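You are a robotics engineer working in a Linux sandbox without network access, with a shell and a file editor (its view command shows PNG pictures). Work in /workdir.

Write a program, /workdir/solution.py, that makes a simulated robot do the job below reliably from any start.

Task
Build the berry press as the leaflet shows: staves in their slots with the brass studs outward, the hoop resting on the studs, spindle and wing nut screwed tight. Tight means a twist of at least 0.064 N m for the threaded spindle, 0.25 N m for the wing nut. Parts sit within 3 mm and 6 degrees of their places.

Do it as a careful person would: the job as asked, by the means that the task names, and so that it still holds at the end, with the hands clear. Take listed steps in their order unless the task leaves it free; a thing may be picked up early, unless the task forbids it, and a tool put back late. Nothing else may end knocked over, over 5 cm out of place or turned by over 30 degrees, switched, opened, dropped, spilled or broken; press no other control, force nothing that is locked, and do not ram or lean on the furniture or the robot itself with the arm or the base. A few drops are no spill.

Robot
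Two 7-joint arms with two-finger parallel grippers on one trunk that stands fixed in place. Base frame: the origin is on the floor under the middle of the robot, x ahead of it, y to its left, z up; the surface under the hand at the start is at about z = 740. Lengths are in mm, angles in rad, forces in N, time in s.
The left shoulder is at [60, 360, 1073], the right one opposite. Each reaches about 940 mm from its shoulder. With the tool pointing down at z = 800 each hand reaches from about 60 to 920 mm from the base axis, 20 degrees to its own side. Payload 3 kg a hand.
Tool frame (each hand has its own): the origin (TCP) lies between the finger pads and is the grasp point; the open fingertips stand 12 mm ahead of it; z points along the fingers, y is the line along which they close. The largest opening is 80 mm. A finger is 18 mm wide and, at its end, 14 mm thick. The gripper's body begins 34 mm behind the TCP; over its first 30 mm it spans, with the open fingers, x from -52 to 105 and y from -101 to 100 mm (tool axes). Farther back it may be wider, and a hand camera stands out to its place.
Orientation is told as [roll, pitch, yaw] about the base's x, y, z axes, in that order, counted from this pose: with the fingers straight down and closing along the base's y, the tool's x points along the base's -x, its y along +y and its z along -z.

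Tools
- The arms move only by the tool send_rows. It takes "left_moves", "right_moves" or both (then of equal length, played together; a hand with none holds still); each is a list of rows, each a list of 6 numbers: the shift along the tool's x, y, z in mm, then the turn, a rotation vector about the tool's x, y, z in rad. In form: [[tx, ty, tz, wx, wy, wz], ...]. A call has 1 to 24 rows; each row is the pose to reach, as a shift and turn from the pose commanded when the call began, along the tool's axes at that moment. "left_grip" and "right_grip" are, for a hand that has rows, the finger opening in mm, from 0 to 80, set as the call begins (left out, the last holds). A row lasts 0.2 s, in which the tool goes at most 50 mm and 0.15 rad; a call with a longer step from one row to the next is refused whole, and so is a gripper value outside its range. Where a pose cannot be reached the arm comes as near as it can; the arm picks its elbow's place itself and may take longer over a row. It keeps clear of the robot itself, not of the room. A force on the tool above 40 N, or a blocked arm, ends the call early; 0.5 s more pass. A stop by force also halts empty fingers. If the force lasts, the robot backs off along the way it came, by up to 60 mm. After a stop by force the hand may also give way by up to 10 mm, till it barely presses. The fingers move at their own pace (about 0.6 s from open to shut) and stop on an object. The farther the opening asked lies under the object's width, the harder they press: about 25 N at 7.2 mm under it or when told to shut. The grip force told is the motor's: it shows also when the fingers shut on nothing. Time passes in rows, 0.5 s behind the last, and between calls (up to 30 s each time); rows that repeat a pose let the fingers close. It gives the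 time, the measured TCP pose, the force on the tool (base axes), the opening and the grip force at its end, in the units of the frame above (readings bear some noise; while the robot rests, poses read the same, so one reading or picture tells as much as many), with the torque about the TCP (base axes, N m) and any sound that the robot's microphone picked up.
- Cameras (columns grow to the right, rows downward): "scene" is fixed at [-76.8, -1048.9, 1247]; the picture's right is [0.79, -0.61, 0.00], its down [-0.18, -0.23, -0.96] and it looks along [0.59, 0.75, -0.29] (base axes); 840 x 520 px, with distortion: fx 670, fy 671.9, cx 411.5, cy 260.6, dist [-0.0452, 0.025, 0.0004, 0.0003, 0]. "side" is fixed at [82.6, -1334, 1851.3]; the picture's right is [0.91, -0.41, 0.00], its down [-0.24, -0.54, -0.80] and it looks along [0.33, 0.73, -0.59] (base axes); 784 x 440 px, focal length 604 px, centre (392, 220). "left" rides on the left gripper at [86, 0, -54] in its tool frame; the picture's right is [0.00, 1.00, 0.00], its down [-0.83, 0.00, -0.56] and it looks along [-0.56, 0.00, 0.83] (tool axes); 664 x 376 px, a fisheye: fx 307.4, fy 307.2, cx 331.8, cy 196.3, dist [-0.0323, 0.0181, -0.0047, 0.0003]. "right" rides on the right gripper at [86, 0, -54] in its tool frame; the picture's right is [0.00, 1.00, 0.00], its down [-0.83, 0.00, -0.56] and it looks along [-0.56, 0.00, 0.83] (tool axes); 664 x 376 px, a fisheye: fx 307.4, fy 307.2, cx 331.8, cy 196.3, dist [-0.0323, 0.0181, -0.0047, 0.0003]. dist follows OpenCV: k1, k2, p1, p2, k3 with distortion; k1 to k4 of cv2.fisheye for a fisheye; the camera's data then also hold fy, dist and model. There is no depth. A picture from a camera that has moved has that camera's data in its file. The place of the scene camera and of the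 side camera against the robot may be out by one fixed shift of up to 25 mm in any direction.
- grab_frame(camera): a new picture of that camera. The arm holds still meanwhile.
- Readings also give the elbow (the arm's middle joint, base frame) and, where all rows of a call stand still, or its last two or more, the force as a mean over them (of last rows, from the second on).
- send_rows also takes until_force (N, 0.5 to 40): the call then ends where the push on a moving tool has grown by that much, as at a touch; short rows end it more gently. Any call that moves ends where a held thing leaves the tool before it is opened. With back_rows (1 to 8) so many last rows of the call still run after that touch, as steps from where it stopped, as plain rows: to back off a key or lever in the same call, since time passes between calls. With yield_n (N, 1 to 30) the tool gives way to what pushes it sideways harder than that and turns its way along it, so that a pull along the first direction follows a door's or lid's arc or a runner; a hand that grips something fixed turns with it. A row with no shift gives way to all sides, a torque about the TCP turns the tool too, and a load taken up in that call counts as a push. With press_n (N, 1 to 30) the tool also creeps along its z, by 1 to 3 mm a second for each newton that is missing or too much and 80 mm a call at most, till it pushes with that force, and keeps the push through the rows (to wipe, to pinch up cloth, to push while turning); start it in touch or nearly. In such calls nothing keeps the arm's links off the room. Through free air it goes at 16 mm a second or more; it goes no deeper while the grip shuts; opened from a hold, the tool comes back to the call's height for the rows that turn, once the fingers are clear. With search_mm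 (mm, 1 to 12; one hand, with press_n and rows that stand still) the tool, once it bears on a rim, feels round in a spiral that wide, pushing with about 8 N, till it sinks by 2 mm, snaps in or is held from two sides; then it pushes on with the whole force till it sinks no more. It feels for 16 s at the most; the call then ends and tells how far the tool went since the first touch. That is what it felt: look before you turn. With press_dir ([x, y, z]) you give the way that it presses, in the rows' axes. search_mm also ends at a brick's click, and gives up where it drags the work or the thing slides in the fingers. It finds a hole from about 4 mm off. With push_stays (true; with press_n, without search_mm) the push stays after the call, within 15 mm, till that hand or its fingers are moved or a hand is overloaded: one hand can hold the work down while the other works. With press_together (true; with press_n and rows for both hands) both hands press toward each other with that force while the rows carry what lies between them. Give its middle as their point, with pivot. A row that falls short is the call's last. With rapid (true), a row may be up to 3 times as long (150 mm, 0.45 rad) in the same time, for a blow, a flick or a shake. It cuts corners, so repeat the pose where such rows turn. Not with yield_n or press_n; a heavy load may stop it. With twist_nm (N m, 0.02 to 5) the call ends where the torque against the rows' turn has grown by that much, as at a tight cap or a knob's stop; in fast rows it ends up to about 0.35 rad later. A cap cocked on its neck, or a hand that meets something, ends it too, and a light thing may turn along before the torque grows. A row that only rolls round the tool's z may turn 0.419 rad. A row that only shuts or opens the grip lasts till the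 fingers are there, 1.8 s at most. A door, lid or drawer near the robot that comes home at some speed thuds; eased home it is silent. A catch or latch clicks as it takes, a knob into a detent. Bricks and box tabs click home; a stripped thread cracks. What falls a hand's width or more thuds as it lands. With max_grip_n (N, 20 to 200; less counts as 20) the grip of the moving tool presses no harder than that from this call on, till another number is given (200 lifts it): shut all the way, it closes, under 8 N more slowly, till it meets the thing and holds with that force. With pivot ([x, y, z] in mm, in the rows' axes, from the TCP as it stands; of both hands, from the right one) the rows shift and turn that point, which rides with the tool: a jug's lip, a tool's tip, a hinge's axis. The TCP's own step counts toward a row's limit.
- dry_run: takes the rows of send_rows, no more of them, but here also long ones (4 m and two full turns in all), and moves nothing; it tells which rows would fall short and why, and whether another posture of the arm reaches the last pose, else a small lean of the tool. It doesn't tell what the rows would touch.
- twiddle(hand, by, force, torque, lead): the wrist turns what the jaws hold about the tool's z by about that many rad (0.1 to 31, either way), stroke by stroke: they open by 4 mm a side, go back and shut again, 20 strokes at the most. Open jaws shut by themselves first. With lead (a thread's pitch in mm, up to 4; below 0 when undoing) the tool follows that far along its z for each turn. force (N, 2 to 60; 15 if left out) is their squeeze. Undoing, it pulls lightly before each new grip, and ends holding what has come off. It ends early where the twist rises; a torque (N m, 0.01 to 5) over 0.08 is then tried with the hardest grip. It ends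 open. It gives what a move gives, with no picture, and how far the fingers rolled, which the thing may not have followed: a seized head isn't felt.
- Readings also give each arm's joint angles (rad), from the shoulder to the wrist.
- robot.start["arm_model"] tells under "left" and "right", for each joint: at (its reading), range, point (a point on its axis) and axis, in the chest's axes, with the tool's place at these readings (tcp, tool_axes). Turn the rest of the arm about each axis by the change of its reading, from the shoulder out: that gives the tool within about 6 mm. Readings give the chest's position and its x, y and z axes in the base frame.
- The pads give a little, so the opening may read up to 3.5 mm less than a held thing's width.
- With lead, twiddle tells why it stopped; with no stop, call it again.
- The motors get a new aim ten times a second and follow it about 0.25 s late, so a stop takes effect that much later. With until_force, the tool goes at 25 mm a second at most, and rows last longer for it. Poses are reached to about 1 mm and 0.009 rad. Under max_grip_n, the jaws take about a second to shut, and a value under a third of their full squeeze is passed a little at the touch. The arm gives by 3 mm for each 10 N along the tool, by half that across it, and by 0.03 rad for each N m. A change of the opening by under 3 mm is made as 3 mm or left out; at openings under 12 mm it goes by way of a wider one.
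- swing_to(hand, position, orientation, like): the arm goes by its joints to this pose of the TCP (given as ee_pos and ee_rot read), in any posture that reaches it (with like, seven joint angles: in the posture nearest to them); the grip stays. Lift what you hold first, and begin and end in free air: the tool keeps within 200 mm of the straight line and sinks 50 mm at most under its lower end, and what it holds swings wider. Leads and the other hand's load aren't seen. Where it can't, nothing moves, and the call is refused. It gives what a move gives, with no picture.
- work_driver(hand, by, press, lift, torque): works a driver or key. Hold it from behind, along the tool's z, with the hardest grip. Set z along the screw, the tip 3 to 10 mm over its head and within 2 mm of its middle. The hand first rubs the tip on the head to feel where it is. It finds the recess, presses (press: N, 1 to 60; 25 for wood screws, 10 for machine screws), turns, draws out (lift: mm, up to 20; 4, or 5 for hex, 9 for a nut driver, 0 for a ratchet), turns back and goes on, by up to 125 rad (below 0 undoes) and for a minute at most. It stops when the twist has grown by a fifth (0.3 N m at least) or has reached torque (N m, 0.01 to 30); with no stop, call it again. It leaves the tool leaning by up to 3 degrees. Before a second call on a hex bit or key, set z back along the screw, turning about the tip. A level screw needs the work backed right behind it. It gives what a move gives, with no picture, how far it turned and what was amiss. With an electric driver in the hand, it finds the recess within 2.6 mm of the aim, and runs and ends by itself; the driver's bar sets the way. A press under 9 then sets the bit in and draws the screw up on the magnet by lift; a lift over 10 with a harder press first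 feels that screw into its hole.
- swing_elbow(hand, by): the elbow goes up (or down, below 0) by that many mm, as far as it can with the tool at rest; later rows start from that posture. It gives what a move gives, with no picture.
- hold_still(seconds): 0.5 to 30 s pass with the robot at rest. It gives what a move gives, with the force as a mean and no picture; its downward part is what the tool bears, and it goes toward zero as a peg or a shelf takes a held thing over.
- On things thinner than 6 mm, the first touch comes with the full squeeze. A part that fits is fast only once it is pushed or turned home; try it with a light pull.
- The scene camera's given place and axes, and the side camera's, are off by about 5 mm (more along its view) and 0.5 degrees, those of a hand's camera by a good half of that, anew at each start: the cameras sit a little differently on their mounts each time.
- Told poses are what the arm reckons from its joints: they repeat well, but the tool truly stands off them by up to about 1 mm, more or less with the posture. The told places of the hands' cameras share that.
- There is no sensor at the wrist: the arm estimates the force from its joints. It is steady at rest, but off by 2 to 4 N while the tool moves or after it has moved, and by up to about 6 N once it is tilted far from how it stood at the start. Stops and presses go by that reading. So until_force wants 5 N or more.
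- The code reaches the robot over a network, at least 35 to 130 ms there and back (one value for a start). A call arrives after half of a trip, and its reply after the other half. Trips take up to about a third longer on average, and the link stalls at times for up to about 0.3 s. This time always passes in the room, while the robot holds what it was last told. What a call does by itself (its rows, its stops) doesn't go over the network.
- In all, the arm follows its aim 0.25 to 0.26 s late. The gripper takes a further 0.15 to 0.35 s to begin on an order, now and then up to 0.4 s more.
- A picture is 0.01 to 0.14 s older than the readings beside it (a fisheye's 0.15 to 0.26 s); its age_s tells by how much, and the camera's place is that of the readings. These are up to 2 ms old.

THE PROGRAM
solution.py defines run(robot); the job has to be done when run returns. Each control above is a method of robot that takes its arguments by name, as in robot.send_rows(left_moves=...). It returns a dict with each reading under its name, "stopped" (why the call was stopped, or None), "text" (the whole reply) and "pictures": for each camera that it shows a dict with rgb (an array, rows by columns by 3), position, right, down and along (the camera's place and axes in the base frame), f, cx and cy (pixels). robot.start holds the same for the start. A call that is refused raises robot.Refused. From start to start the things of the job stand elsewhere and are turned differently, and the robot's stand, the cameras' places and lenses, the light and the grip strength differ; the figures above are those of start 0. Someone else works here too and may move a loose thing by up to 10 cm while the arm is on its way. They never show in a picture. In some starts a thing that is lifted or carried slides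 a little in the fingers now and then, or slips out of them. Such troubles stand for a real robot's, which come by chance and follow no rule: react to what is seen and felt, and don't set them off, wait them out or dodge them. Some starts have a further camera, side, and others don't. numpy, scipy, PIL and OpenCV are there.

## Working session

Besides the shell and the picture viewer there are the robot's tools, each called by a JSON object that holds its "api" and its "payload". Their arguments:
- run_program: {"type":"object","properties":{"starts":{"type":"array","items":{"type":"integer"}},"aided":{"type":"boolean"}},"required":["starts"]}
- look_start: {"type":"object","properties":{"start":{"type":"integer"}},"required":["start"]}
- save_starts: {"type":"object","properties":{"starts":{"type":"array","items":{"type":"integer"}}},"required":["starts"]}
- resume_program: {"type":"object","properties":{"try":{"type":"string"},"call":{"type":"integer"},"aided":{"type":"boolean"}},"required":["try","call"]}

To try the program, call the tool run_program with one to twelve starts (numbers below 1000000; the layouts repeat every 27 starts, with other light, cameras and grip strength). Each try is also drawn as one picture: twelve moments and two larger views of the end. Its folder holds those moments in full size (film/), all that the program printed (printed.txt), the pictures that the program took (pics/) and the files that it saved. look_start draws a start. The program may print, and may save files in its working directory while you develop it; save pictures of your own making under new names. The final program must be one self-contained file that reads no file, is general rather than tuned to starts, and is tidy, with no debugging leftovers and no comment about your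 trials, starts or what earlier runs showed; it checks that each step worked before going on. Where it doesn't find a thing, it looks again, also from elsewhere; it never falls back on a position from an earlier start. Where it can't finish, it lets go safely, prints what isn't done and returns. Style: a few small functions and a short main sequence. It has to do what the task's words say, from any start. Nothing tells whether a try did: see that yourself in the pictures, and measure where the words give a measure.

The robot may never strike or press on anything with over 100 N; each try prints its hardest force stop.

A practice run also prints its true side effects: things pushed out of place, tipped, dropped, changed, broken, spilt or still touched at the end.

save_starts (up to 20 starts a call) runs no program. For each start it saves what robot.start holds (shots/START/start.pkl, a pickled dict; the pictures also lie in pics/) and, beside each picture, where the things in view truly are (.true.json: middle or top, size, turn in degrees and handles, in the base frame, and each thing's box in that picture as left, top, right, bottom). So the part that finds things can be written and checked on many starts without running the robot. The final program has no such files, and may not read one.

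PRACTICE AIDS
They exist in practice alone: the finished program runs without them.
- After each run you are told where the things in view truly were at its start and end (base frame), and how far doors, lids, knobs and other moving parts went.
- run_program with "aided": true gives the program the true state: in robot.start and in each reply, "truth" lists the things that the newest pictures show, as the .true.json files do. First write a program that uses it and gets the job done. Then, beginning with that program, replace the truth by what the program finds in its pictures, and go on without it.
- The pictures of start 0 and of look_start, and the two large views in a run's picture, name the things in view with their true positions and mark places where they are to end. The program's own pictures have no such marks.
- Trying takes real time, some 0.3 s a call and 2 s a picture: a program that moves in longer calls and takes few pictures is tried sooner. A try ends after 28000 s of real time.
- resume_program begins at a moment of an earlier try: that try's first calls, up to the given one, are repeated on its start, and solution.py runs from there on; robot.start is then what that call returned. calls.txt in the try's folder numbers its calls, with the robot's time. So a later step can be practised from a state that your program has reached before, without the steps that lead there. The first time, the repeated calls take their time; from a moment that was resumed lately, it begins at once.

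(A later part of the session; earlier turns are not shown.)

```bash
cd /workdir && cat -n src/g_work.py; cat hooks.py; cat dev.py
```

```text
     1	# ---------------------------------------------------------------- taking and fitting
     2	
     3	Seat = collections.namedtuple("Seat", "place entry")
     4	SINK = 4
     5	
     6	
     7	def take(scene, things, goals):
     8	    """Grips one of the things in a way that suits one of the goals. Gives the plan, or None if no grip suits."""
     9	    for attempt in range(8):
    10	        plan = best_plan(scene, things, goals)
    11	        if plan is None:
    12	            return None
    13	        _, hand, thing, grip, _ = plan
    14	        opening, expected = grip.width + PLAY, thing.place @ grip.tool
    15	        scene.go(hand, expected @ HOVER, grip=opening)
    16	        if not scene.follow(hand.look(), thing):
    17	            scene.find_again(thing, *[thing.place] * (attempt < 3))
    18	            continue
    19	        tool = thing.place @ grip.tool
    20	        if differ(expected, tool, 10, 0.25) or hand.strain(tool) + crowding(scene, hand, tool, opening, thing) == np.inf:
    21	            continue
    22	        tool = shift(z=max(0, 1 - floor_gap(scene, tool, opening))) @ tool
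    23	        hand.move(tool @ shift(z=-25)) or hand.move(tool, pace=4, until_force=10)
    24	        if not differ(hand.tool, tool, 3, 0.05):
    25	            x, _, z, _, pitch, _ = as_row(inv(hand.tool) @ thing.place @ grip.tool)
    26	            hand.set_fingers(0)
    27	            if hand.holds(grip.width):
    28	                hand.load = Load(thing, pose((x, 0, z), (0, pitch, 0)) @ inv(grip.tool), grip.width, thing.place)
    29	                return plan
    30	            hand.set_fingers(opening)
    31	        hand.move(tool @ HOVER)
    32	    raise Stuck(f"the {things[0].kind.name} cannot be gripped")
    33	
    34	
    35	def check_hold(scene, hand):
    36	    """Sees how the load sits between the fingers now: as before, slid down a little, or shifted and tipped."""
    37	    view, (thing, hold, _, _) = hand.look(), hand.load
    38	    kind, place, axes = thing.kind, view.tool @ hold, view.tool @ turn(x=PI / 2)
    39	    if kind is not SPRING:
    40	        view.behind(scene.besides(thing))
    41	        tries = [view.settle(kind, [place], 0, (0.4, 0.7, 0.3, 0.005, 0.005, 0.01), axes),
    42	                 view.settle(kind, [shift(z=-z) @ place for z in range(2, 16)], 0, (0.5, 1, 0.3, 0.005, 0.005, 0.015), axes),
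    43	                 view.settle(kind, [view.tool @ turn(y=angle) @ hold for angle in np.arange(-0.6, 0.61, 0.03)], 12,
    44	                             (2, 2, 0.3, 0.005, 0.005, 0.05), axes)]
    45	        place = tries[np.argmax([seen.agreement - doubt for seen, doubt in zip(tries, (0, 0.06, 0.14))])].place
    46	    thing.place, hand.load = place, hand.load._replace(hold=inv(view.tool) @ place)
    47	    return view
    48	
    49	
    50	def release(hand):
    51	    """Opens the fingers. Tells whether the load was still between them."""
    52	    (thing, hold, width, _), hand.load = hand.load, None
    53	    held, thing.place = hand.holds(width), hand.tool @ hold
    54	    hand.set_fingers(width + PLAY)
    55	    return held
    56	
    57	
    58	def set_down(scene, hand, place):
    59	    """Puts the load gently at a free place."""
    60	    thing, _, width, origin = hand.load
    61	    tool_at = lambda height: shift(z=height) @ place @ inv(hand.load.hold)
    62	    scene.go(hand, tool_at(40))
    63	    if hand.holds(width):
    64	        check_hold(scene, hand)
    65	        hand.move(tool_at(40), tool_at(12))
    66	        hand.move(tool_at(-1), pace=2, until_force=6)
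    67	    held = release(hand)
    68	    hand.move(hand.aim @ HOVER)
    69	    if not held:
    70	        scene.find_again(thing, origin, thing.place)
    71	
    72	
    73	def fetch(scene, things, goals):
    74	    """Takes one of the things for one of the goals; where no grip serves both, it is set down elsewhere first."""
    75	    for _ in range(5):
    76	        if plan := take(scene, things, goals):
    77	            return plan
    78	        if any(plan := take(scene, [thing], stopovers(scene, thing, goals)) for thing in things):
    79	            set_down(scene, plan.hand, plan.goal)
    80	        else:
    81	            scene.find_again(things[0], things[0].place)
    82	    raise Stuck(f"no hand can get at the {things[0].kind.name}")
    83	
    84	
    85	def lowest(scene, hand, tool_at, height):
    86	    """How near to its place the hand can bring its load before it would touch the press."""
    87	    free = lambda height: room(scene, hand, tool_at(height), hand.load.width + PLAY, hand.load.thing)
    88	    while height > 0:
    89	        step = min(height, max(0.5, free(height) - 1.5))
    90	        if free(height - step) < 1.5:
    91	            break
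    92	        height -= step
    93	    return height
    94	
    95	
    96	def probe(hand, start, travel):
    97	    """Feels its way down from start. Tells whether the load got in, rather than bearing on a rim."""
    98	    hand.steer(start, hand.load.hold[:3, 3])
    99	    top, first = hand.aim, min(travel, 18)
   100	    hand.move(shift(z=-first) @ top, pace=2, until_force=8)
   101	    if start[2, 3] - hand.tool[2, 3] < first - 2:
   102	        return False
   103	    if travel > first:
   104	        hand.move(shift(z=-travel) @ top, until_force=8)
   105	    return True
   106	
   107	
   108	def lower(scene, hand, goal, seat):
   109	    """Sets the load on its guide and takes it down as far as the hand can follow. Tells whether the hand may open."""
   110	    thing, _, width, _ = hand.load
   111	    twin = inv(scene.pan.place @ shift(z=seat.entry - SINK) @ seat.place) @ goal
   112	    tool_at = lambda height: scene.pan.place @ shift(z=height) @ seat.place @ twin @ inv(hand.load.hold)
   113	    scene.go(hand, scene.route(hand, hand.aim, tool_at(0), hand.load)[1])
   114	    offsets = [0, -1, 1, 0, -2, 2, -3, 3]
   115	    for _ in range(14):
   116	        if not hand.holds(width):
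   117	            return True
   118	        view = check_hold(scene, hand)
   119	        if not offsets or scene.sees_pan(view) and not scene.follow(view, scene.pan):
   120	            return False
   121	        near = tool_at(seat.entry + 15)
   122	        if differ(view.tool, near, 8, 0.08):
   123	            above = at_height(near, max(near[2, 3], hand.aim[2, 3]))
   124	            hand.move(above, above) or hand.move(near, until_force=8)
   125	            continue
   126	        ahead = pose(offsets.pop(0) * unit(np.cross(near[:3, 1], [0, 0, 1])))
   127	        if probe(hand, ahead @ tool_at(seat.entry + 4), seat.entry + 4 - lowest(scene, hand, tool_at, seat.entry)):
   128	            if not hand.holds(width) or thing.kind is not STAVE or check_hold(scene, hand) and norm((thing.place - scene.pan.place @ seat.place)[:2, 3]) < 4.5:
   129	                return True
   130	        hand.move(at_height(hand.aim, near[2, 3]))
   131	    return False
   132	
   133	
   134	def inspect(scene, hand, thing, seat):
   135	    """Looks at the press from above. Tells whether the thing sits in its place, and if so notes that."""
   136	    for yaw in (0, 0.9 if hand.wound < 0 else -0.9):
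   137	        tool = pose((scene.pan.place @ seat.place)[:3, 3]) @ turn(z=swing_and_yaw(hand.aim)[1] + yaw) @ DOWN
   138	        tool = at_height(tool, scene.pan.place[2, 3] + 240)
   139	        hand.move(at_height(hand.aim, max(tool[2, 3], hand.aim[2, 3])), tool)
   140	        view = hand.look()
   141	        scene.follow(view, scene.pan)
   142	        targets = [scene.pan.place @ seat.place @ twist for twist in spun(48 if thing.kind is NUT else 1, span=PI)]
   143	        seen = view.behind(scene.besides(thing)).settle(thing.kind, targets, 0, (0.7, 0.7, 1.5, 0.02, 0.02, 0.04))
   144	        target = min(targets, key=lambda place: norm(place - seen.place))
   145	        if seen.agreement > 0.52 and not differ(target, seen.place, 3, 0.09):
   146	            thing.place = target
   147	            return True
   148	    return False
   149	
   150	
   151	def fit_part(scene, things, seat):
   152	    """Takes one of the things and puts it in its place in the press."""
   153	    for _ in range(6):
   154	        goal = scene.pan.place @ shift(z=seat.entry - SINK) @ seat.place
   155	        _, hand, thing, _, goal = fetch(scene, things, [goal @ twin for twin in things[0].kind.twins])
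   156	        things, origin = [thing], thing.place
   157	        if lower(scene, hand, goal, seat):
   158	            release(hand)
   159	            if norm((thing.place - goal)[:2, 3]) < 30 and inspect(scene, hand, thing, seat):
   160	                scene.fitted.append(thing)
   161	                return thing
   162	            scene.find_again(thing, origin, thing.place)
   163	        else:
   164	            set_down(scene, hand, origin)
   165	            scene.find_pan(scene.pan.place[:3, 3])
   166	            draw_pan_near(scene)
   167	    raise Stuck(f"the {things[0].kind.name} does not stay in its place")
   168	
   169	
   170	def draw_pan_near(scene):
   171	    """Slides the pan by its rim to where both hands can work on it."""
   172	    for _ in range(3):
   173	        goal = work_place(scene)
   174	        if norm((goal - scene.pan.place)[:2, 3]) < 30 or not (plan := take(scene, [scene.pan], [goal])):
   175	            return
   176	        hand, hold = plan.hand, plan.hand.load.hold
   177	        hand.move(pose((goal - scene.pan.place)[:3, 3] * (1, 1, 0)) @ hand.aim, pace=12)
   178	        scene.note(scene.pan, hand.tool @ hold)
   179	        hand.load = None
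   180	        hand.set_fingers(plan.grip.width + PLAY)
   181	        scene.find_pan(scene.pan.place[:3, 3])
   182	
   183	
   184	# ---------------------------------------------------------------- screwing
   185	
   186	LEAD = 1.75
   187	SPINDLE_TWIST, NUT_TWIST = 0.1, 0.45
   188	
   189	
   190	def straddle(scene, thing):
   191	    """Puts open fingers round a thing that stands on its thread."""
   192	    options = [(hand, thing.place @ grip.tool, grip) for hand in scene.hands for grip in thing.kind.grips if grip.cost == 0]
   193	    hand, tool, grip = min(options, key=lambda option: option[0].strain(option[1]) + norm(option[0].aim - option[1]) / 100)
   194	    scene.go(hand, tool @ shift(z=-30), grip=grip.width + PLAY)
   195	    hand.steer(tool @ shift(z=-22), np.zeros(3))
   196	    hand.move(hand.aim @ shift(z=22), until_force=10)
   197	    return hand, grip
   198	
   199	
   200	def twirl(hand, grip):
   201	    """Screws in the round spindle. Tells whether it got tight."""
   202	    for _ in range(4):
   203	        stopped = hand.read(hand.robot.twiddle(hand=hand.side, by=31, force=30, lead=LEAD, torque=SPINDLE_TWIST))["stopped"]
   204	        hand.aim = hand.tool
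   205	        if stopped:
   206	            return "torque asked for" in stopped
   207	    return False
   208	
   209	
   210	def half_turns(hand, grip):
   211	    """Screws down the wing nut by its wing tips, half a turn at a time. Tells whether it got tight."""
   212	    for _ in range(18):
   213	        hand.set_fingers(0)
   214	        if not hand.holds(grip.width):
   215	            return False
   216	        if stopped := hand.send(rolled(hand.aim, hand.wound + 1.4, 0.3), twist_nm=NUT_TWIST):
   217	            return "torque" in stopped
   218	        lower_down = hand.aim @ shift(z=LEAD / 2)
   219	        hand.send([lower_down] * 4 + rolled(lower_down, -PI, 0.4), grip=grip.width + PLAY)
   220	    return False
   221	
   222	
   223	def screw(scene, thing, turning, seat):
   224	    """Turns a thing that stands on its thread till it is tight and all the way down."""
   225	    for _ in range(3):
   226	        hand, grip = straddle(scene, thing)
   227	        tight = turning(hand, grip)
   228	        hand.set_fingers(grip.width + PLAY)
   229	        thing.place = hand.tool @ inv(grip.tool)
   230	        if inspect(scene, hand, thing, seat) and tight:
   231	            return
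   232	    raise Stuck(f"the {thing.kind.name} is not screwed tight")
   233	
   234	
   235	# ---------------------------------------------------------------- the job
   236	
   237	TOP = 190.5
   238	
   239	
   240	def on_spindle(height):
   241	    return Seat(shift(z=height), TOP - height)
   242	
   243	
   244	STEPS = [(SPINDLE, Seat(shift(z=29.3), 4.1)), (STRAINER, on_spindle(33.4)), (SPRING, on_spindle(55.4)),
   245	         *[(STAVE, Seat(slot, 18.2)) for slot in SLOTS[::2] + SLOTS[1::2]], (HOOP, Seat(shift(z=113), 21)), (PLATE, on_spindle(111.4)),
   246	         (SPACER, on_spindle(141.4)), (SPACER, on_spindle(157.4)), (WASHER, on_spindle(173.4)), (NUT, on_spindle(TOP - 2.5))]
   247	
   248	
   249	def survey(scene):
   250	    """Finds the boards, the pan and all the parts. Gives each camera's picture of its own fingers."""
   251	    for hand in scene.hands:
   252	        hand.move(at_height(hand.aim, hand.home[2, 3]), hand.home, grip=80)
   253	    pads_seen = [scene.measure_mount(hand) for hand in scene.hands]
   254	    for hand in scene.hands:
   255	        scene.find_bench(hand)
   256	        hand.move(hand.home)
   257	    scene.add(SPINDLE, scene.bench @ SOCKET)
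   258	    for place in RACK:
   259	        scene.add(STAVE, scene.bench @ place)
   260	    scene.find_pan(moved(scene.bench, np.array([80, 0, 0])))
   261	    scene.find([scene.add(kind) for kind in (PLATE, STRAINER, SPACER, SPACER, WASHER, NUT, SPRING, HOOP)])
   262	    return pads_seen
   263	
   264	
   265	def prepare(scene):
   266	    """Finds everything, draws the pan within reach and sets the cameras by it."""
   267	    for hand, own_pads in zip(scene.hands, survey(scene)):
   268	        for _ in range(3):
   269	            draw_pan_near(scene)
   270	            if scene.calibrate(hand, own_pads):
   271	                break
   272	            scene.find_pan(scene.pan.place[:3, 3])
   273	
   274	
   275	def build(scene):
   276	    """Fits the parts in the leaflet's order."""
   277	    for kind, seat in STEPS[len(scene.fitted):]:
   278	        thing = fit_part(scene, [thing for thing in scene.things if thing.kind is kind and thing not in scene.fitted], seat)
   279	        if kind is SPINDLE:
   280	            screw(scene, thing, twirl, Seat(shift(z=22.5), 0))
   281	        if kind is NUT:
   282	            screw(scene, thing, half_turns, on_spindle(177.4))
   283	
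   284	
   285	def run(robot):
   286	    scene = Scene(robot)
   287	    try:
   288	        prepare(scene)
   289	        build(scene)
   290	    except Stuck as trouble:
   291	        print(f"Not finished: {trouble}. Still to fit:", ", ".join(kind.name for kind, _ in STEPS[len(scene.fitted):]) or "nothing")
   292	    for hand in scene.hands if scene.bench is not None else ():
   293	        scene.park(hand)
   294	
   295	


# ---- development hooks
import pickle as _pk, time as _time
np.set_printoptions(precision=2, suppress=True, linewidth=200)
_n = [0]; _calls = [0]; _T = [0]; _S = [None]
def _p(*a): print(f'[{_calls[0]} {_T[0]:.0f}s]', *a, flush=True)
def _r(T): return None if T is None else np.round(as_row(T) * [1, 1, 1, 57.3, 57.3, 57.3], 1)
_init = View.__init__
def _vinit(self, picture, tool, opening, mount, tint):
    _init(self, picture, tool, opening, mount, tint); _n[0] += 1; self.n = _n[0]; sc = _S[0]
    _pk.dump(dict(picture={k: (cv2.imencode('.png', v)[1] if k == 'rgb' else v) for k, v in picture.items()}, tool=tool, opening=opening, mount=mount, tint=tint,
                  bench=sc.bench, things=[(t.kind.name, t.place, t in sc.fitted) for t in sc.things]), open('view%03d.pkl' % _n[0], 'wb'))
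View.__init__ = _vinit
_settle = View.settle
def _vsettle(self, kind, guesses, reach, *a, **k):
    s = _settle(self, kind, guesses, reach, *a, **k)
    if reach != 7: _pk.dump((self.n, kind.name, s.place, s.agreement, reach), open('fits.pkl', 'ab')); _last.append('%.2f' % s.agreement)
    return s
_last = []
def _ags():
    out = '/'.join(_last); _last.clear(); return out
View.settle = _vsettle
def _wrap(owner, name, show):
    old = owner[name] if isinstance(owner, dict) else getattr(owner, name)
    def new(*a, **k):
        out = old(*a, **k); text = show(out, *a, **k)
        if text and not _quiet[0]: _p(text)
        return out
    owner.__setitem__(name, new) if isinstance(owner, dict) else setattr(owner, name, new)
_wrap(Scene, 'search', lambda s, sc, v, t: f'  search v{v.n} {t.kind.name} {s.score:.2f} {s.agreement:.2f} {_r(s.place)}' if s.score > .37 else None)
_wrap(Scene, 'measure_mount', lambda v, sc, h: f'mount {h.side} {_r(h.mount)}')
_wrap(Scene, 'calibrate', lambda o, sc, h, v: f'calibrated {h.side} {_r(inv(v.camera) @ v.tool @ h.mount)} pan {_r(sc.pan.place)}')
_wrap(Scene, 'find_bench', lambda o, sc, h: f'bench {_r(sc.bench)} tint {h.tint}')
_wrap(Scene, 'find_pan', lambda o, sc, *a: f'pan {_r(sc.pan.place)}')
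_wrap(Hand, 'steer', lambda o, h, t, p: f'  steer miss {moved(t, p) - moved(h.tool, p)} rot {_r(inv(t) @ h.tool)[3:]}')
_wrap(globals(), 'best_plan', lambda p, sc, things, *a, **k: f'plan {things[0].kind.name} ' + (f'{p.hand.side} cost {p.cost:.1f} at {np.round(p.thing.place[:3, 3])} lean {norm(swing_and_yaw(p.thing.place @ p.grip.tool)[0]):.2f}>{norm(swing_and_yaw(p.goal @ p.grip.tool)[0]):.2f} wound {p.hand.posture(p.thing.place @ p.grip.tool)[2]:.1f}>{p.hand.posture(p.goal @ p.grip.tool)[2]:.1f}' if p else 'NONE'))
_wrap(globals(), 'take', lambda o, *a, **k: o and f'  took, opening {o.hand.opening} off {_r(o.hand.load.hold @ o.grip.tool)}')
_wrap(globals(), 'lowest', lambda o, *a, **k: f'  lowest {o:.1f} of {a[-1]:.1f}')
_wrap(globals(), 'lower', lambda o, sc, h, goal, seat: f'  lowered {o} height {(h.tool @ h.load.hold @ shift(*h.load.thing.kind.shape.middle) - sc.pan.place @ seat.place @ shift(*h.load.thing.kind.shape.middle))[2, 3]:.1f}')
_wrap(globals(), 'set_down', lambda o, sc, h, place: f'  SET DOWN {_r(place)}')
_stopovers = stopovers
_quiet = [0]
def stopovers(*a):
    _quiet[0] = 1; t = _time.process_time(); out = _stopovers(*a); _quiet[0] = 0; _p(f'  STOPOVERS {len(out)} {_r(out[0]) if out else None} cpu {_time.process_time() - t:.0f}'); return out
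class _Robot:
    def __init__(s, robot): s.robot, s.start, s.Refused = robot, robot.start, robot.Refused
    def __getattr__(s, name):
        def call(**k):
            out = getattr(s.robot, name)(**k); _calls[0] += 1; _T[0] = out.get('t', _T[0])
            extra = {a: b for a, b in out.items() if a not in ('text', 'pictures', 'stopped', 't', 'truth', 'taken', 'stops so far') and not a.startswith(('left_', 'right_', 'chest')) and 'joints allow' not in a and not a.startswith('stopped in')}
            if name != 'dry_run' and (out.get('stopped') or extra or name == 'twiddle'):
                side = 'left' if 'left_moves' in k or k.get('hand') == 'left' else 'right'
                why = (out.get('stopped') or '').split(': ', 1)[-1].split(';')[0].replace('the force on the tool', 'F').replace('changed by as much as was asked', 'touch')[:70]
                _p('  !', name[:4], side[0], why, out.get(side + '_ee_pos'), out.get(side + '_force'), out.get(side + '_width'), str(extra)[:200] if extra else '')
            return out
        return call
_sinit = Scene.__init__
def _scinit(self, robot): _sinit(self, _Robot(robot)); _S[0] = self
Scene.__init__ = _scinit
_KINDS = {k.name: k for k in (PAN, SPINDLE, STRAINER, SPRING, STAVE, HOOP, PLATE, SPACER, WASHER, NUT)}
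def _save(sc):
    _pk.dump(dict(hands=[{k: v for k, v in vars(h).items() if k not in ('robot', 'load')} for h in sc.hands], bench=sc.bench, t=_T[0],
                  things=[(t.kind.name, t.place) for t in sc.things], fitted=[sc.things.index(t) for t in sc.fitted]), open('state%03d.pkl' % _calls[0], 'wb'))
def _load(robot, run, call):
    d = _pk.load(open('/workdir/runs/%s/state%03d.pkl' % (run, call), 'rb')); _calls[0] = call; _n[0] = 100
    sc = Scene.__new__(Scene); _S[0] = sc; sc.hands = Hand.__new__(Hand), Hand.__new__(Hand); r = _Robot(robot)
    for h, v in zip(sc.hands, d['hands']): vars(h).update(v, robot=r, load=None)
    rep = r.hold_still(seconds=0.5); [h.read(rep) for h in sc.hands]
    sc.bench = d['bench']; sc.things = [Thing(_KINDS[n], p) for n, p in d['things']]; sc.pan = sc.things[0]; sc.fitted = [sc.things[i] for i in d['fitted']]
    return sc
_fit_part = fit_part
def fit_part(scene, things, *a, **k):
    _save(scene); _p('=== %s' % things[0].kind.name); out = _fit_part(scene, things, *a, **k); _save(scene); return out
_follow = Scene.follow
def _sfollow(sc, v, t):
    old = t.place; _last.clear(); ok = _follow(sc, v, t); d = _r(inv(old) @ t.place)
    if t.kind is not PAN or not ok or norm(d) > 1.2: _p(f'  follow v{v.n} {t.kind.name} {ok} {_ags()} {np.round(t.place[:3, 3], 1)} tilt {np.degrees(np.arccos(min(1, t.place[2, 2]))):.0f} d {d}')
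    return ok
Scene.follow = _sfollow
_check_hold = check_hold
def check_hold(sc, h):
    _last.clear(); hold = h.load.hold; v = _check_hold(sc, h); new = h.load.hold; _p(f'  hold v{v.n} {_ags()} d {np.round((new - hold)[:3, 3], 1)} {_r(new @ inv(hold))[3:]}'); return v
_wrap(globals(), 'inspect', lambda o, sc, h, t, seat: f'  INSPECT v{_n[0]} {o} {_ags()}')
def _p(*a):
    with open('log.txt', 'a') as f: print(f'[{_calls[0]} {_T[0]:.0f}s]', *a, *([f'(cpu {_time.process_time():.0f} wall {_time.time() - _t0:.0f})'] if str(a[0]).startswith('===') else []), file=f)
_wrap(globals(), 'half_turns', lambda o, h, g: f'  NUT tight {o} z {h.tool[2, 3]:.1f}')
_wrap(globals(), 'release', lambda o, *a: None if o else '  LOST')
_wrap(Scene, 'find_again', lambda o, sc, t, *a: f'  FOUND AGAIN {t.kind.name} {_r(t.place)}')
_t0 = _time.time()
import glob,pickle,json,time,sys
exec(open('/workdir/src/a_geometry.py').read())
import os
for _f in ('b_things','c_vision','d_hand','e_scene','f_plan','g_work'):
    if os.path.exists(f'/workdir/src/{_f}.py'): exec(compile(open(f'/workdir/src/{_f}.py').read(),_f,'exec'))
np.set_printoptions(precision=3,suppress=True,linewidth=170)
def toolof(rep,side):
    T=np.eye(4); T[:3,:3]=Rotation.from_euler('xyz',rep[side+'_ee_rot']).as_matrix()@np.diag([-1.,1,-1]); T[:3,3]=rep[side+'_ee_pos']; return T
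def camof(p):
    T=np.eye(4); u,_,vt=np.linalg.svd(np.array([p['right'],p['down'],p['along']],float).T); T[:3,:3]=u@vt; T[:3,3]=p['position']; return T
def overlay(v,things,size=500,half=None,label=None,rgb=None):
    uv=np.vstack([v.pixels(moved(inv(v.camera)@T,v.visible(s,inv(v.camera)@T)[:,0])) for s,T in things]+[np.zeros((0,2))])
    if not len(uv): uv=np.array([[332.,188]])
    c=(uv.min(0)+uv.max(0))/2; half=half or max((uv.max(0)-uv.min(0)).max()/2+12,25); sc=size/2/half
    M=np.array([[-sc,0,size/2+sc*c[0]],[0,-sc,size/2+sc*c[1]]])
    im=cv2.warpAffine(topic(v),M,(size,size),flags=cv2.INTER_CUBIC)
    for p in uv@M[:,:2].T+M[:,2]: cv2.circle(im,(int(p[0]*16),int(p[1]*16)),14,(0,255,0),-1,cv2.LINE_AA,4)
    if label: cv2.putText(im,label,(4,16),0,.5,(0,0,0),3); cv2.putText(im,label,(4,16),0,.5,(0,255,255),1)
    return im
def topic(v): return (np.clip(v.light*1.7,0,1)**(1/2.2)*255).astype(np.uint8)[:,:,::-1].copy()
def sheet(ims,out='v/a.png',n=3):
    ims=list(ims)
    while len(ims)%n: ims.append(ims[0]*0)
    cv2.imwrite(out,np.vstack([np.hstack(ims[i:i+n]) for i in range(0,len(ims),n)]))
def loadv(f,mount=None):
    d=pickle.load(open(f,'rb')); p=d['picture']; p['rgb']=cv2.imdecode(p['rgb'],1)
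    v=View(p,d['tool'],d['opening'],d['mount'] if mount is None else mount,d.get('tint',np.ones(3))); v.pic=p; v.mount=d['mount']; return v
def truth(s):
    T={}
    for f in glob.glob(f'/workdir/shots/{s%27}/pics/*.true.json'):
        for t in json.load(open(f))['things']: T[(t['name'],tuple(t['centre']))]=t
    return list(T.values())
RUNS={55:'runs/015_start55',**{s:f'runs/016_start{s}' for s in (57,60,61,70,73)}}
def refv(s,i):
    M={(a,b):m for a,b,m in pickle.load(open('/workdir/G.pkl','rb'))[1]}
    return loadv(RUNS[s]+'/view%03d.pkl'%i,M[(s,4 if i<10 else 15)])
def ortho(v,x0,x1,y0,y1,z,res=.5,grid=50):
    X,Y=np.meshgrid(np.arange(x1,x0,-res),np.arange(y1,y0,-res),indexing='ij'); P=np.stack([X,Y,X*0+z],-1)
    uv=v.pixels(moved(inv(v.camera),P)).astype(np.float32); im=cv2.remap(topic(v),uv,None,cv2.INTER_CUBIC)
    for x in range(x0//grid*grid,x1,grid):
        r=int((x1-x)/res); cv2.putText(im,str(x),(0,r),0,.45,(255,255,0),1)
        for y in range(y0//grid*grid,y1,grid): cv2.drawMarker(im,(int((y1-y)/res),r),(255,255,0),0,7)
    for y in range(y0//grid*grid,y1,grid): cv2.putText(im,str(y),(int((y1-y)/res),12),0,.45,(255,255,0),1)
    return im
KINDS={k.name:k for k in (PAN,SPINDLE,STRAINER,SPRING,STAVE,HOOP,PLATE,SPACER,WASHER,NUT)}
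def st(run,i):
    f=glob.glob('/workdir/runs/%s*/view%03d.pkl'%(run,i))[0]
    return loadv(f),pickle.load(open(f,'rb'))
def rw(T): return np.round(as_row(T)*[1,1,1,57.3,57.3,57.3],1)
def fitsof(run):
    f=open(glob.glob('/workdir/runs/%s*/fits.pkl'%run)[0],'rb'); fits=[]
    while True:
        try: fits.append(pickle.load(f))
        except EOFError: return fits
def scene_of(run,call=None):
    f=sorted(glob.glob('/workdir/runs/%s*/state%s.pkl'%(run,'*' if call is None else '%03d'%call)))[-1]; d=pickle.load(open(f,'rb'))
    sc=Scene.__new__(Scene); sc.hands=Hand.__new__(Hand),Hand.__new__(Hand)
    for h,v in zip(sc.hands,d['hands']): vars(h).update(v,robot=None,load=None)
    sc.bench=d['bench']; sc.things=[Thing(KINDS[n],p) for n,p in d['things']]; sc.pan=sc.things[0]; sc.fitted=[sc.things[i] for i in d['fitted']]
    return sc
```

```bash
cd /workdir && cat sub.py build.sh res.sh sm.py; echo ----; cat t14.py; echo ----; cat t26.py; echo ----; cat t34.py; echo ---; cat t35.py; echo ---; cat t37.py; ls runs | tail -30
```

```text
def sub(f,a,b):
    f='/workdir/'+f; s=open(f).read(); assert s.count(a)==1,(f,a,s.count(a)); open(f,'w').write(s.replace(a,b))
def cut(f,a,b,new):
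    f='/workdir/'+f; s=open(f).read(); i=s.index(a); j=s.index(b,i+1) if b else len(s); open(f,'w').write(s[:i]+new+s[j:])
#!/bin/bash
# build.sh [final] : joins src/*.py (+ hooks.py and extra files) into solution.py
cd /workdir
if [ "$1" = final ]; then cat src/*.py > solution.py; else cat src/*.py hooks.py "$@" > solution.py; fi
python3 -c "import solution" && wc -l solution.py
#!/bin/bash
# res.sh run call : builds a solution that resumes from that saved state
cd /workdir
cat > /tmp/res.py <<F
def run(robot):
    scene = _load(robot, '$1', $2)
    try:
        build(scene)
    except Stuck as trouble:
        print("Not finished:", trouble)
F
./build.sh /tmp/res.py $3
# sm.py run : short account of each try of a batch
import sys,glob,re,os
for d in sorted(glob.glob('/workdir/runs/%s*'%sys.argv[1])):
    L=open(d+'/log.txt').read().split('\n') if os.path.exists(d+'/log.txt') else []; s=int(d.split('start')[-1])
    print('##',os.path.basename(d),'layout',s%27,'parts',sum('===' in l for l in L),[l[:110] for l in open(d+'/printed.txt').read().split('\n') if l and not l.startswith('truly')][-2:])
    part=''; n=0
    for l in L:
        if '===' in l: part=l.split('=== ')[1].split(' (')[0]
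        bad=re.search(r'LOST|AGAIN|SET DOWN|STOPOVERS|False|NONE|left the tool|thud|crack|reach|blocked',l) or ('  ! ' in l and not re.search('twid|touch|torque grew',l))
        m=re.search(r'hold v\d+ \S* d \[(.*?)\] \[(.*?)\]',l)
        if m and (max(abs(float(x)) for x in m[1].split())>2.5 or max(abs(float(x)) for x in m[2].split())>3): bad=len(sys.argv)>2
        if bad:
            n+=1
            if n<9: print('   ',part[:8],l[:150])
----
from t7 import *
class FakeRobot:
    def __init__(s,n): s.start=pickle.load(open(f'shots/{n}/start.pkl','rb'))
def truescene(n):
    sc=Scene(FakeRobot(n)); sc.bench=kittruth(n)@shift(1,.8); sc.pan.place=pantruth(n)
    for h in sc.hands: h.aim=h.home
    sc.add(SPINDLE,sc.bench@SOCKET); [sc.add(STAVE,sc.bench@r) for r in RACK]
    sc.add(WASHER,sc.bench@shift(-93.5,-363,19.3))
    for t in truth(n):
        for nm,k in (('spacer',SPACER),('plate',PLATE),('spring',SPRING),('hoop',HOOP),('disc',STRAINER)):
            if nm in t['name']:
                R=turn(z=np.radians(t['yaw']+90)); c=np.array(t['centre'],float)
                if t['tilt']>60: R=R@turn(y=PI/2)
                elif t['tilt']>3:
                    b=moved(inv(sc.bench),c); q=np.array([np.clip(b[0],-125,125),np.clip(b[1],-380,-150),0]); d=sc.bench[:3,:3]@unit((b-q)*(1,1,0)); R=pose(turn=np.cross([0,0,1],d)*np.radians(t['tilt']))@R; c[2]+=1.5
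                sc.add(k,unrolled(k,pose(c)@R@pose(-k.shape.middle)))
    return sc
def desc(p):
    if p is None: return 'NONE'
    sw=lambda T:round(norm(swing_and_yaw(T)[0]),1)
    return f'{p.hand.side[0]}{p.cost:.0f}'+('' if p.thing.kind is STAVE else f'/{sw(p.thing.place@p.grip.tool)}')
def dry(sc):
    W=work_place(sc); out=[str(np.round((inv(sc.bench)@W)[:2,3])),'pan '+desc(best_plan(sc,[sc.pan],[W]))]; sc.pan.place=W
    for kind,seat in STEPS:
        ths=[t for t in sc.things if t.kind is kind and t not in sc.fitted]
        if not ths: continue
        goals=[W@shift(z=seat.entry-SINK)@seat.place@tw for tw in kind.twins]; p=best_plan(sc,ths,goals); txt=desc(p)
        if not p:
            s=stopovers(sc,ths[0],goals); q=best_plan(sc,ths[:1],s); txt='VIA '+desc(q)
            if q: ths[0].place=q.goal; p=best_plan(sc,ths,goals); txt+='>'+desc(p)
        th=p.thing if p else ths[0]; th.place=W@seat.place@shift(z=-7*(kind is SPINDLE)); sc.fitted.append(th); out.append(('' if kind is STAVE else kind.name[:4]+' ')+txt)
    return ' '.join(out)
if __name__=='__main__':
  for n in [int(a) for a in sys.argv[1:]] or range(27):
    t=time.time(); print(n,dry(truescene(n)),f'{time.time()-t:.0f}s',flush=True)
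----
from dev import *
G=pickle.load(open('GT34.pkl','rb')); part=int(sys.argv[1]); out=[]
def mk(d):
    sc=Scene.__new__(Scene); sc.bench=d['bench']; sc.things=[Thing(KINDS[n],p) for n,p,f in d['things'][:12]]; sc.pan=sc.things[0]; sc.fitted=[]; return sc
for run in list(G)[part::2]:
    sv,gt=G[run]; s=int(run.split('start')[1]); gt=dict(gt)
    if s==109: gt[15]=('spacer',pose([727,-378,745],[.3,0,0]))
    if 18 not in gt:
        c=[t['centre'] for t in truth(s) if 'spring' in t['name']][0]; gt[18]=('spring',pose(c,[0,0,PI/2])@turn(y=PI/2)@shift(z=-28))
    for i in sv[:4]:
        v,d=st(run,i)
        for kind in (PLATE,STRAINER,SPACER,WASHER,NUT,SPRING,HOOP):
            sc=mk(d); th=sc.add(kind); t=time.time(); r=sc.search(v,th); t=time.time()-t
            if r.place is None: continue
            m=moved(r.place,kind.shape.middle); e=min(norm((moved(T,kind.shape.middle)-m)[:2]) for n,T in gt.values() if n==kind.name)
            out.append((run,i,kind.name,'A',e,r.score,r.agreement,r.place,t,norm(m-v.camera[:3,3])))
        if i in sv[:5:2]:
          for kind in (PLATE,STRAINER,SPACER,WASHER,NUT,SPRING,HOOP)+(STAVE,SPINDLE)*(i==sv[0]):
            sc=mk(d); [sc.add(KINDS[n],T) for n,T in gt.values()]; th=sc.add(kind); t=time.time(); r=sc.search(v,th); t=time.time()-t
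            if r.place is not None: out.append((run,i,kind.name,'B',999,r.score,r.agreement,r.place,t,norm(moved(r.place,kind.shape.middle)-v.camera[:3,3])))
    pickle.dump(out,open(f'/tmp/t26_{part}.pkl','wb'))
----
from dev import *
ims=[]
for run,i in (('035_start151',43),('035_start146',20),('035_start137',57),('034_start109',9),('035_start141',8),('034_start124',62)):
    v,d=st(run,i)
    shade=np.sqrt(cv2.GaussianBlur(v.light,(0,0),1)/v.tint+1e-5); bg=shade[...,2]/shade[...,1]; rg=shade[...,0]/shade[...,1]
    a=topic(v); g=lambda x:cv2.cvtColor((np.clip(x,0,1)*255).astype(np.uint8),cv2.COLOR_GRAY2BGR)
    ims+=[cv2.resize(x[::-1,::-1],(440,250),interpolation=cv2.INTER_AREA) for x in (a,g(v.likeness((1.35,1,0.7,0.075))),g(v.likeness(GREY)))]
sheet(ims)
---
from dev import *
ims=[]
for run,i in (('035_start141',6),('035_start161',6)):
    v,d=st(run,i); a=topic(v)
    for x in (-200,):
        for p in v.pixels(moved(inv(v.camera)@d['bench'],np.array([[x,y,0] for y in range(-620,620,20)]))): cv2.circle(a,(int(p[0]),int(p[1])),1,(0,255,0),-1)
    ims.append(a[::-1,::-1])
sheet(ims,n=2)
---
from dev import *
for run,i in (('035_start154',100),):
    v,d=st(run,i); sc=scene_of(run,[int(f[-7:-4]) for f in sorted(glob.glob('runs/'+run+'/state*'))][-2])
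    L,R=sc.hands; print(rw(v.tool),rw(R.home))
    for dz in (-40,-20,0,20,40,60): print(dz,round(gap(gripper(56),shift(z=dz)@v.tool,[(gripper(60),R.home)]),1), L.posture(shift(z=dz)@v.tool)[0].round())
031_start66
032_start66
033_start100
033_start105
033_start81
033_start87
034_start108
034_start109
034_start110
034_start114
034_start115
034_start117
034_start121
034_start124
034_start127
034_start128
034_start132
034_start134
035_start135
035_start137
035_start141
035_start142
035_start143
035_start144
035_start146
035_start148
035_start151
035_start154
035_start155
035_start161
```

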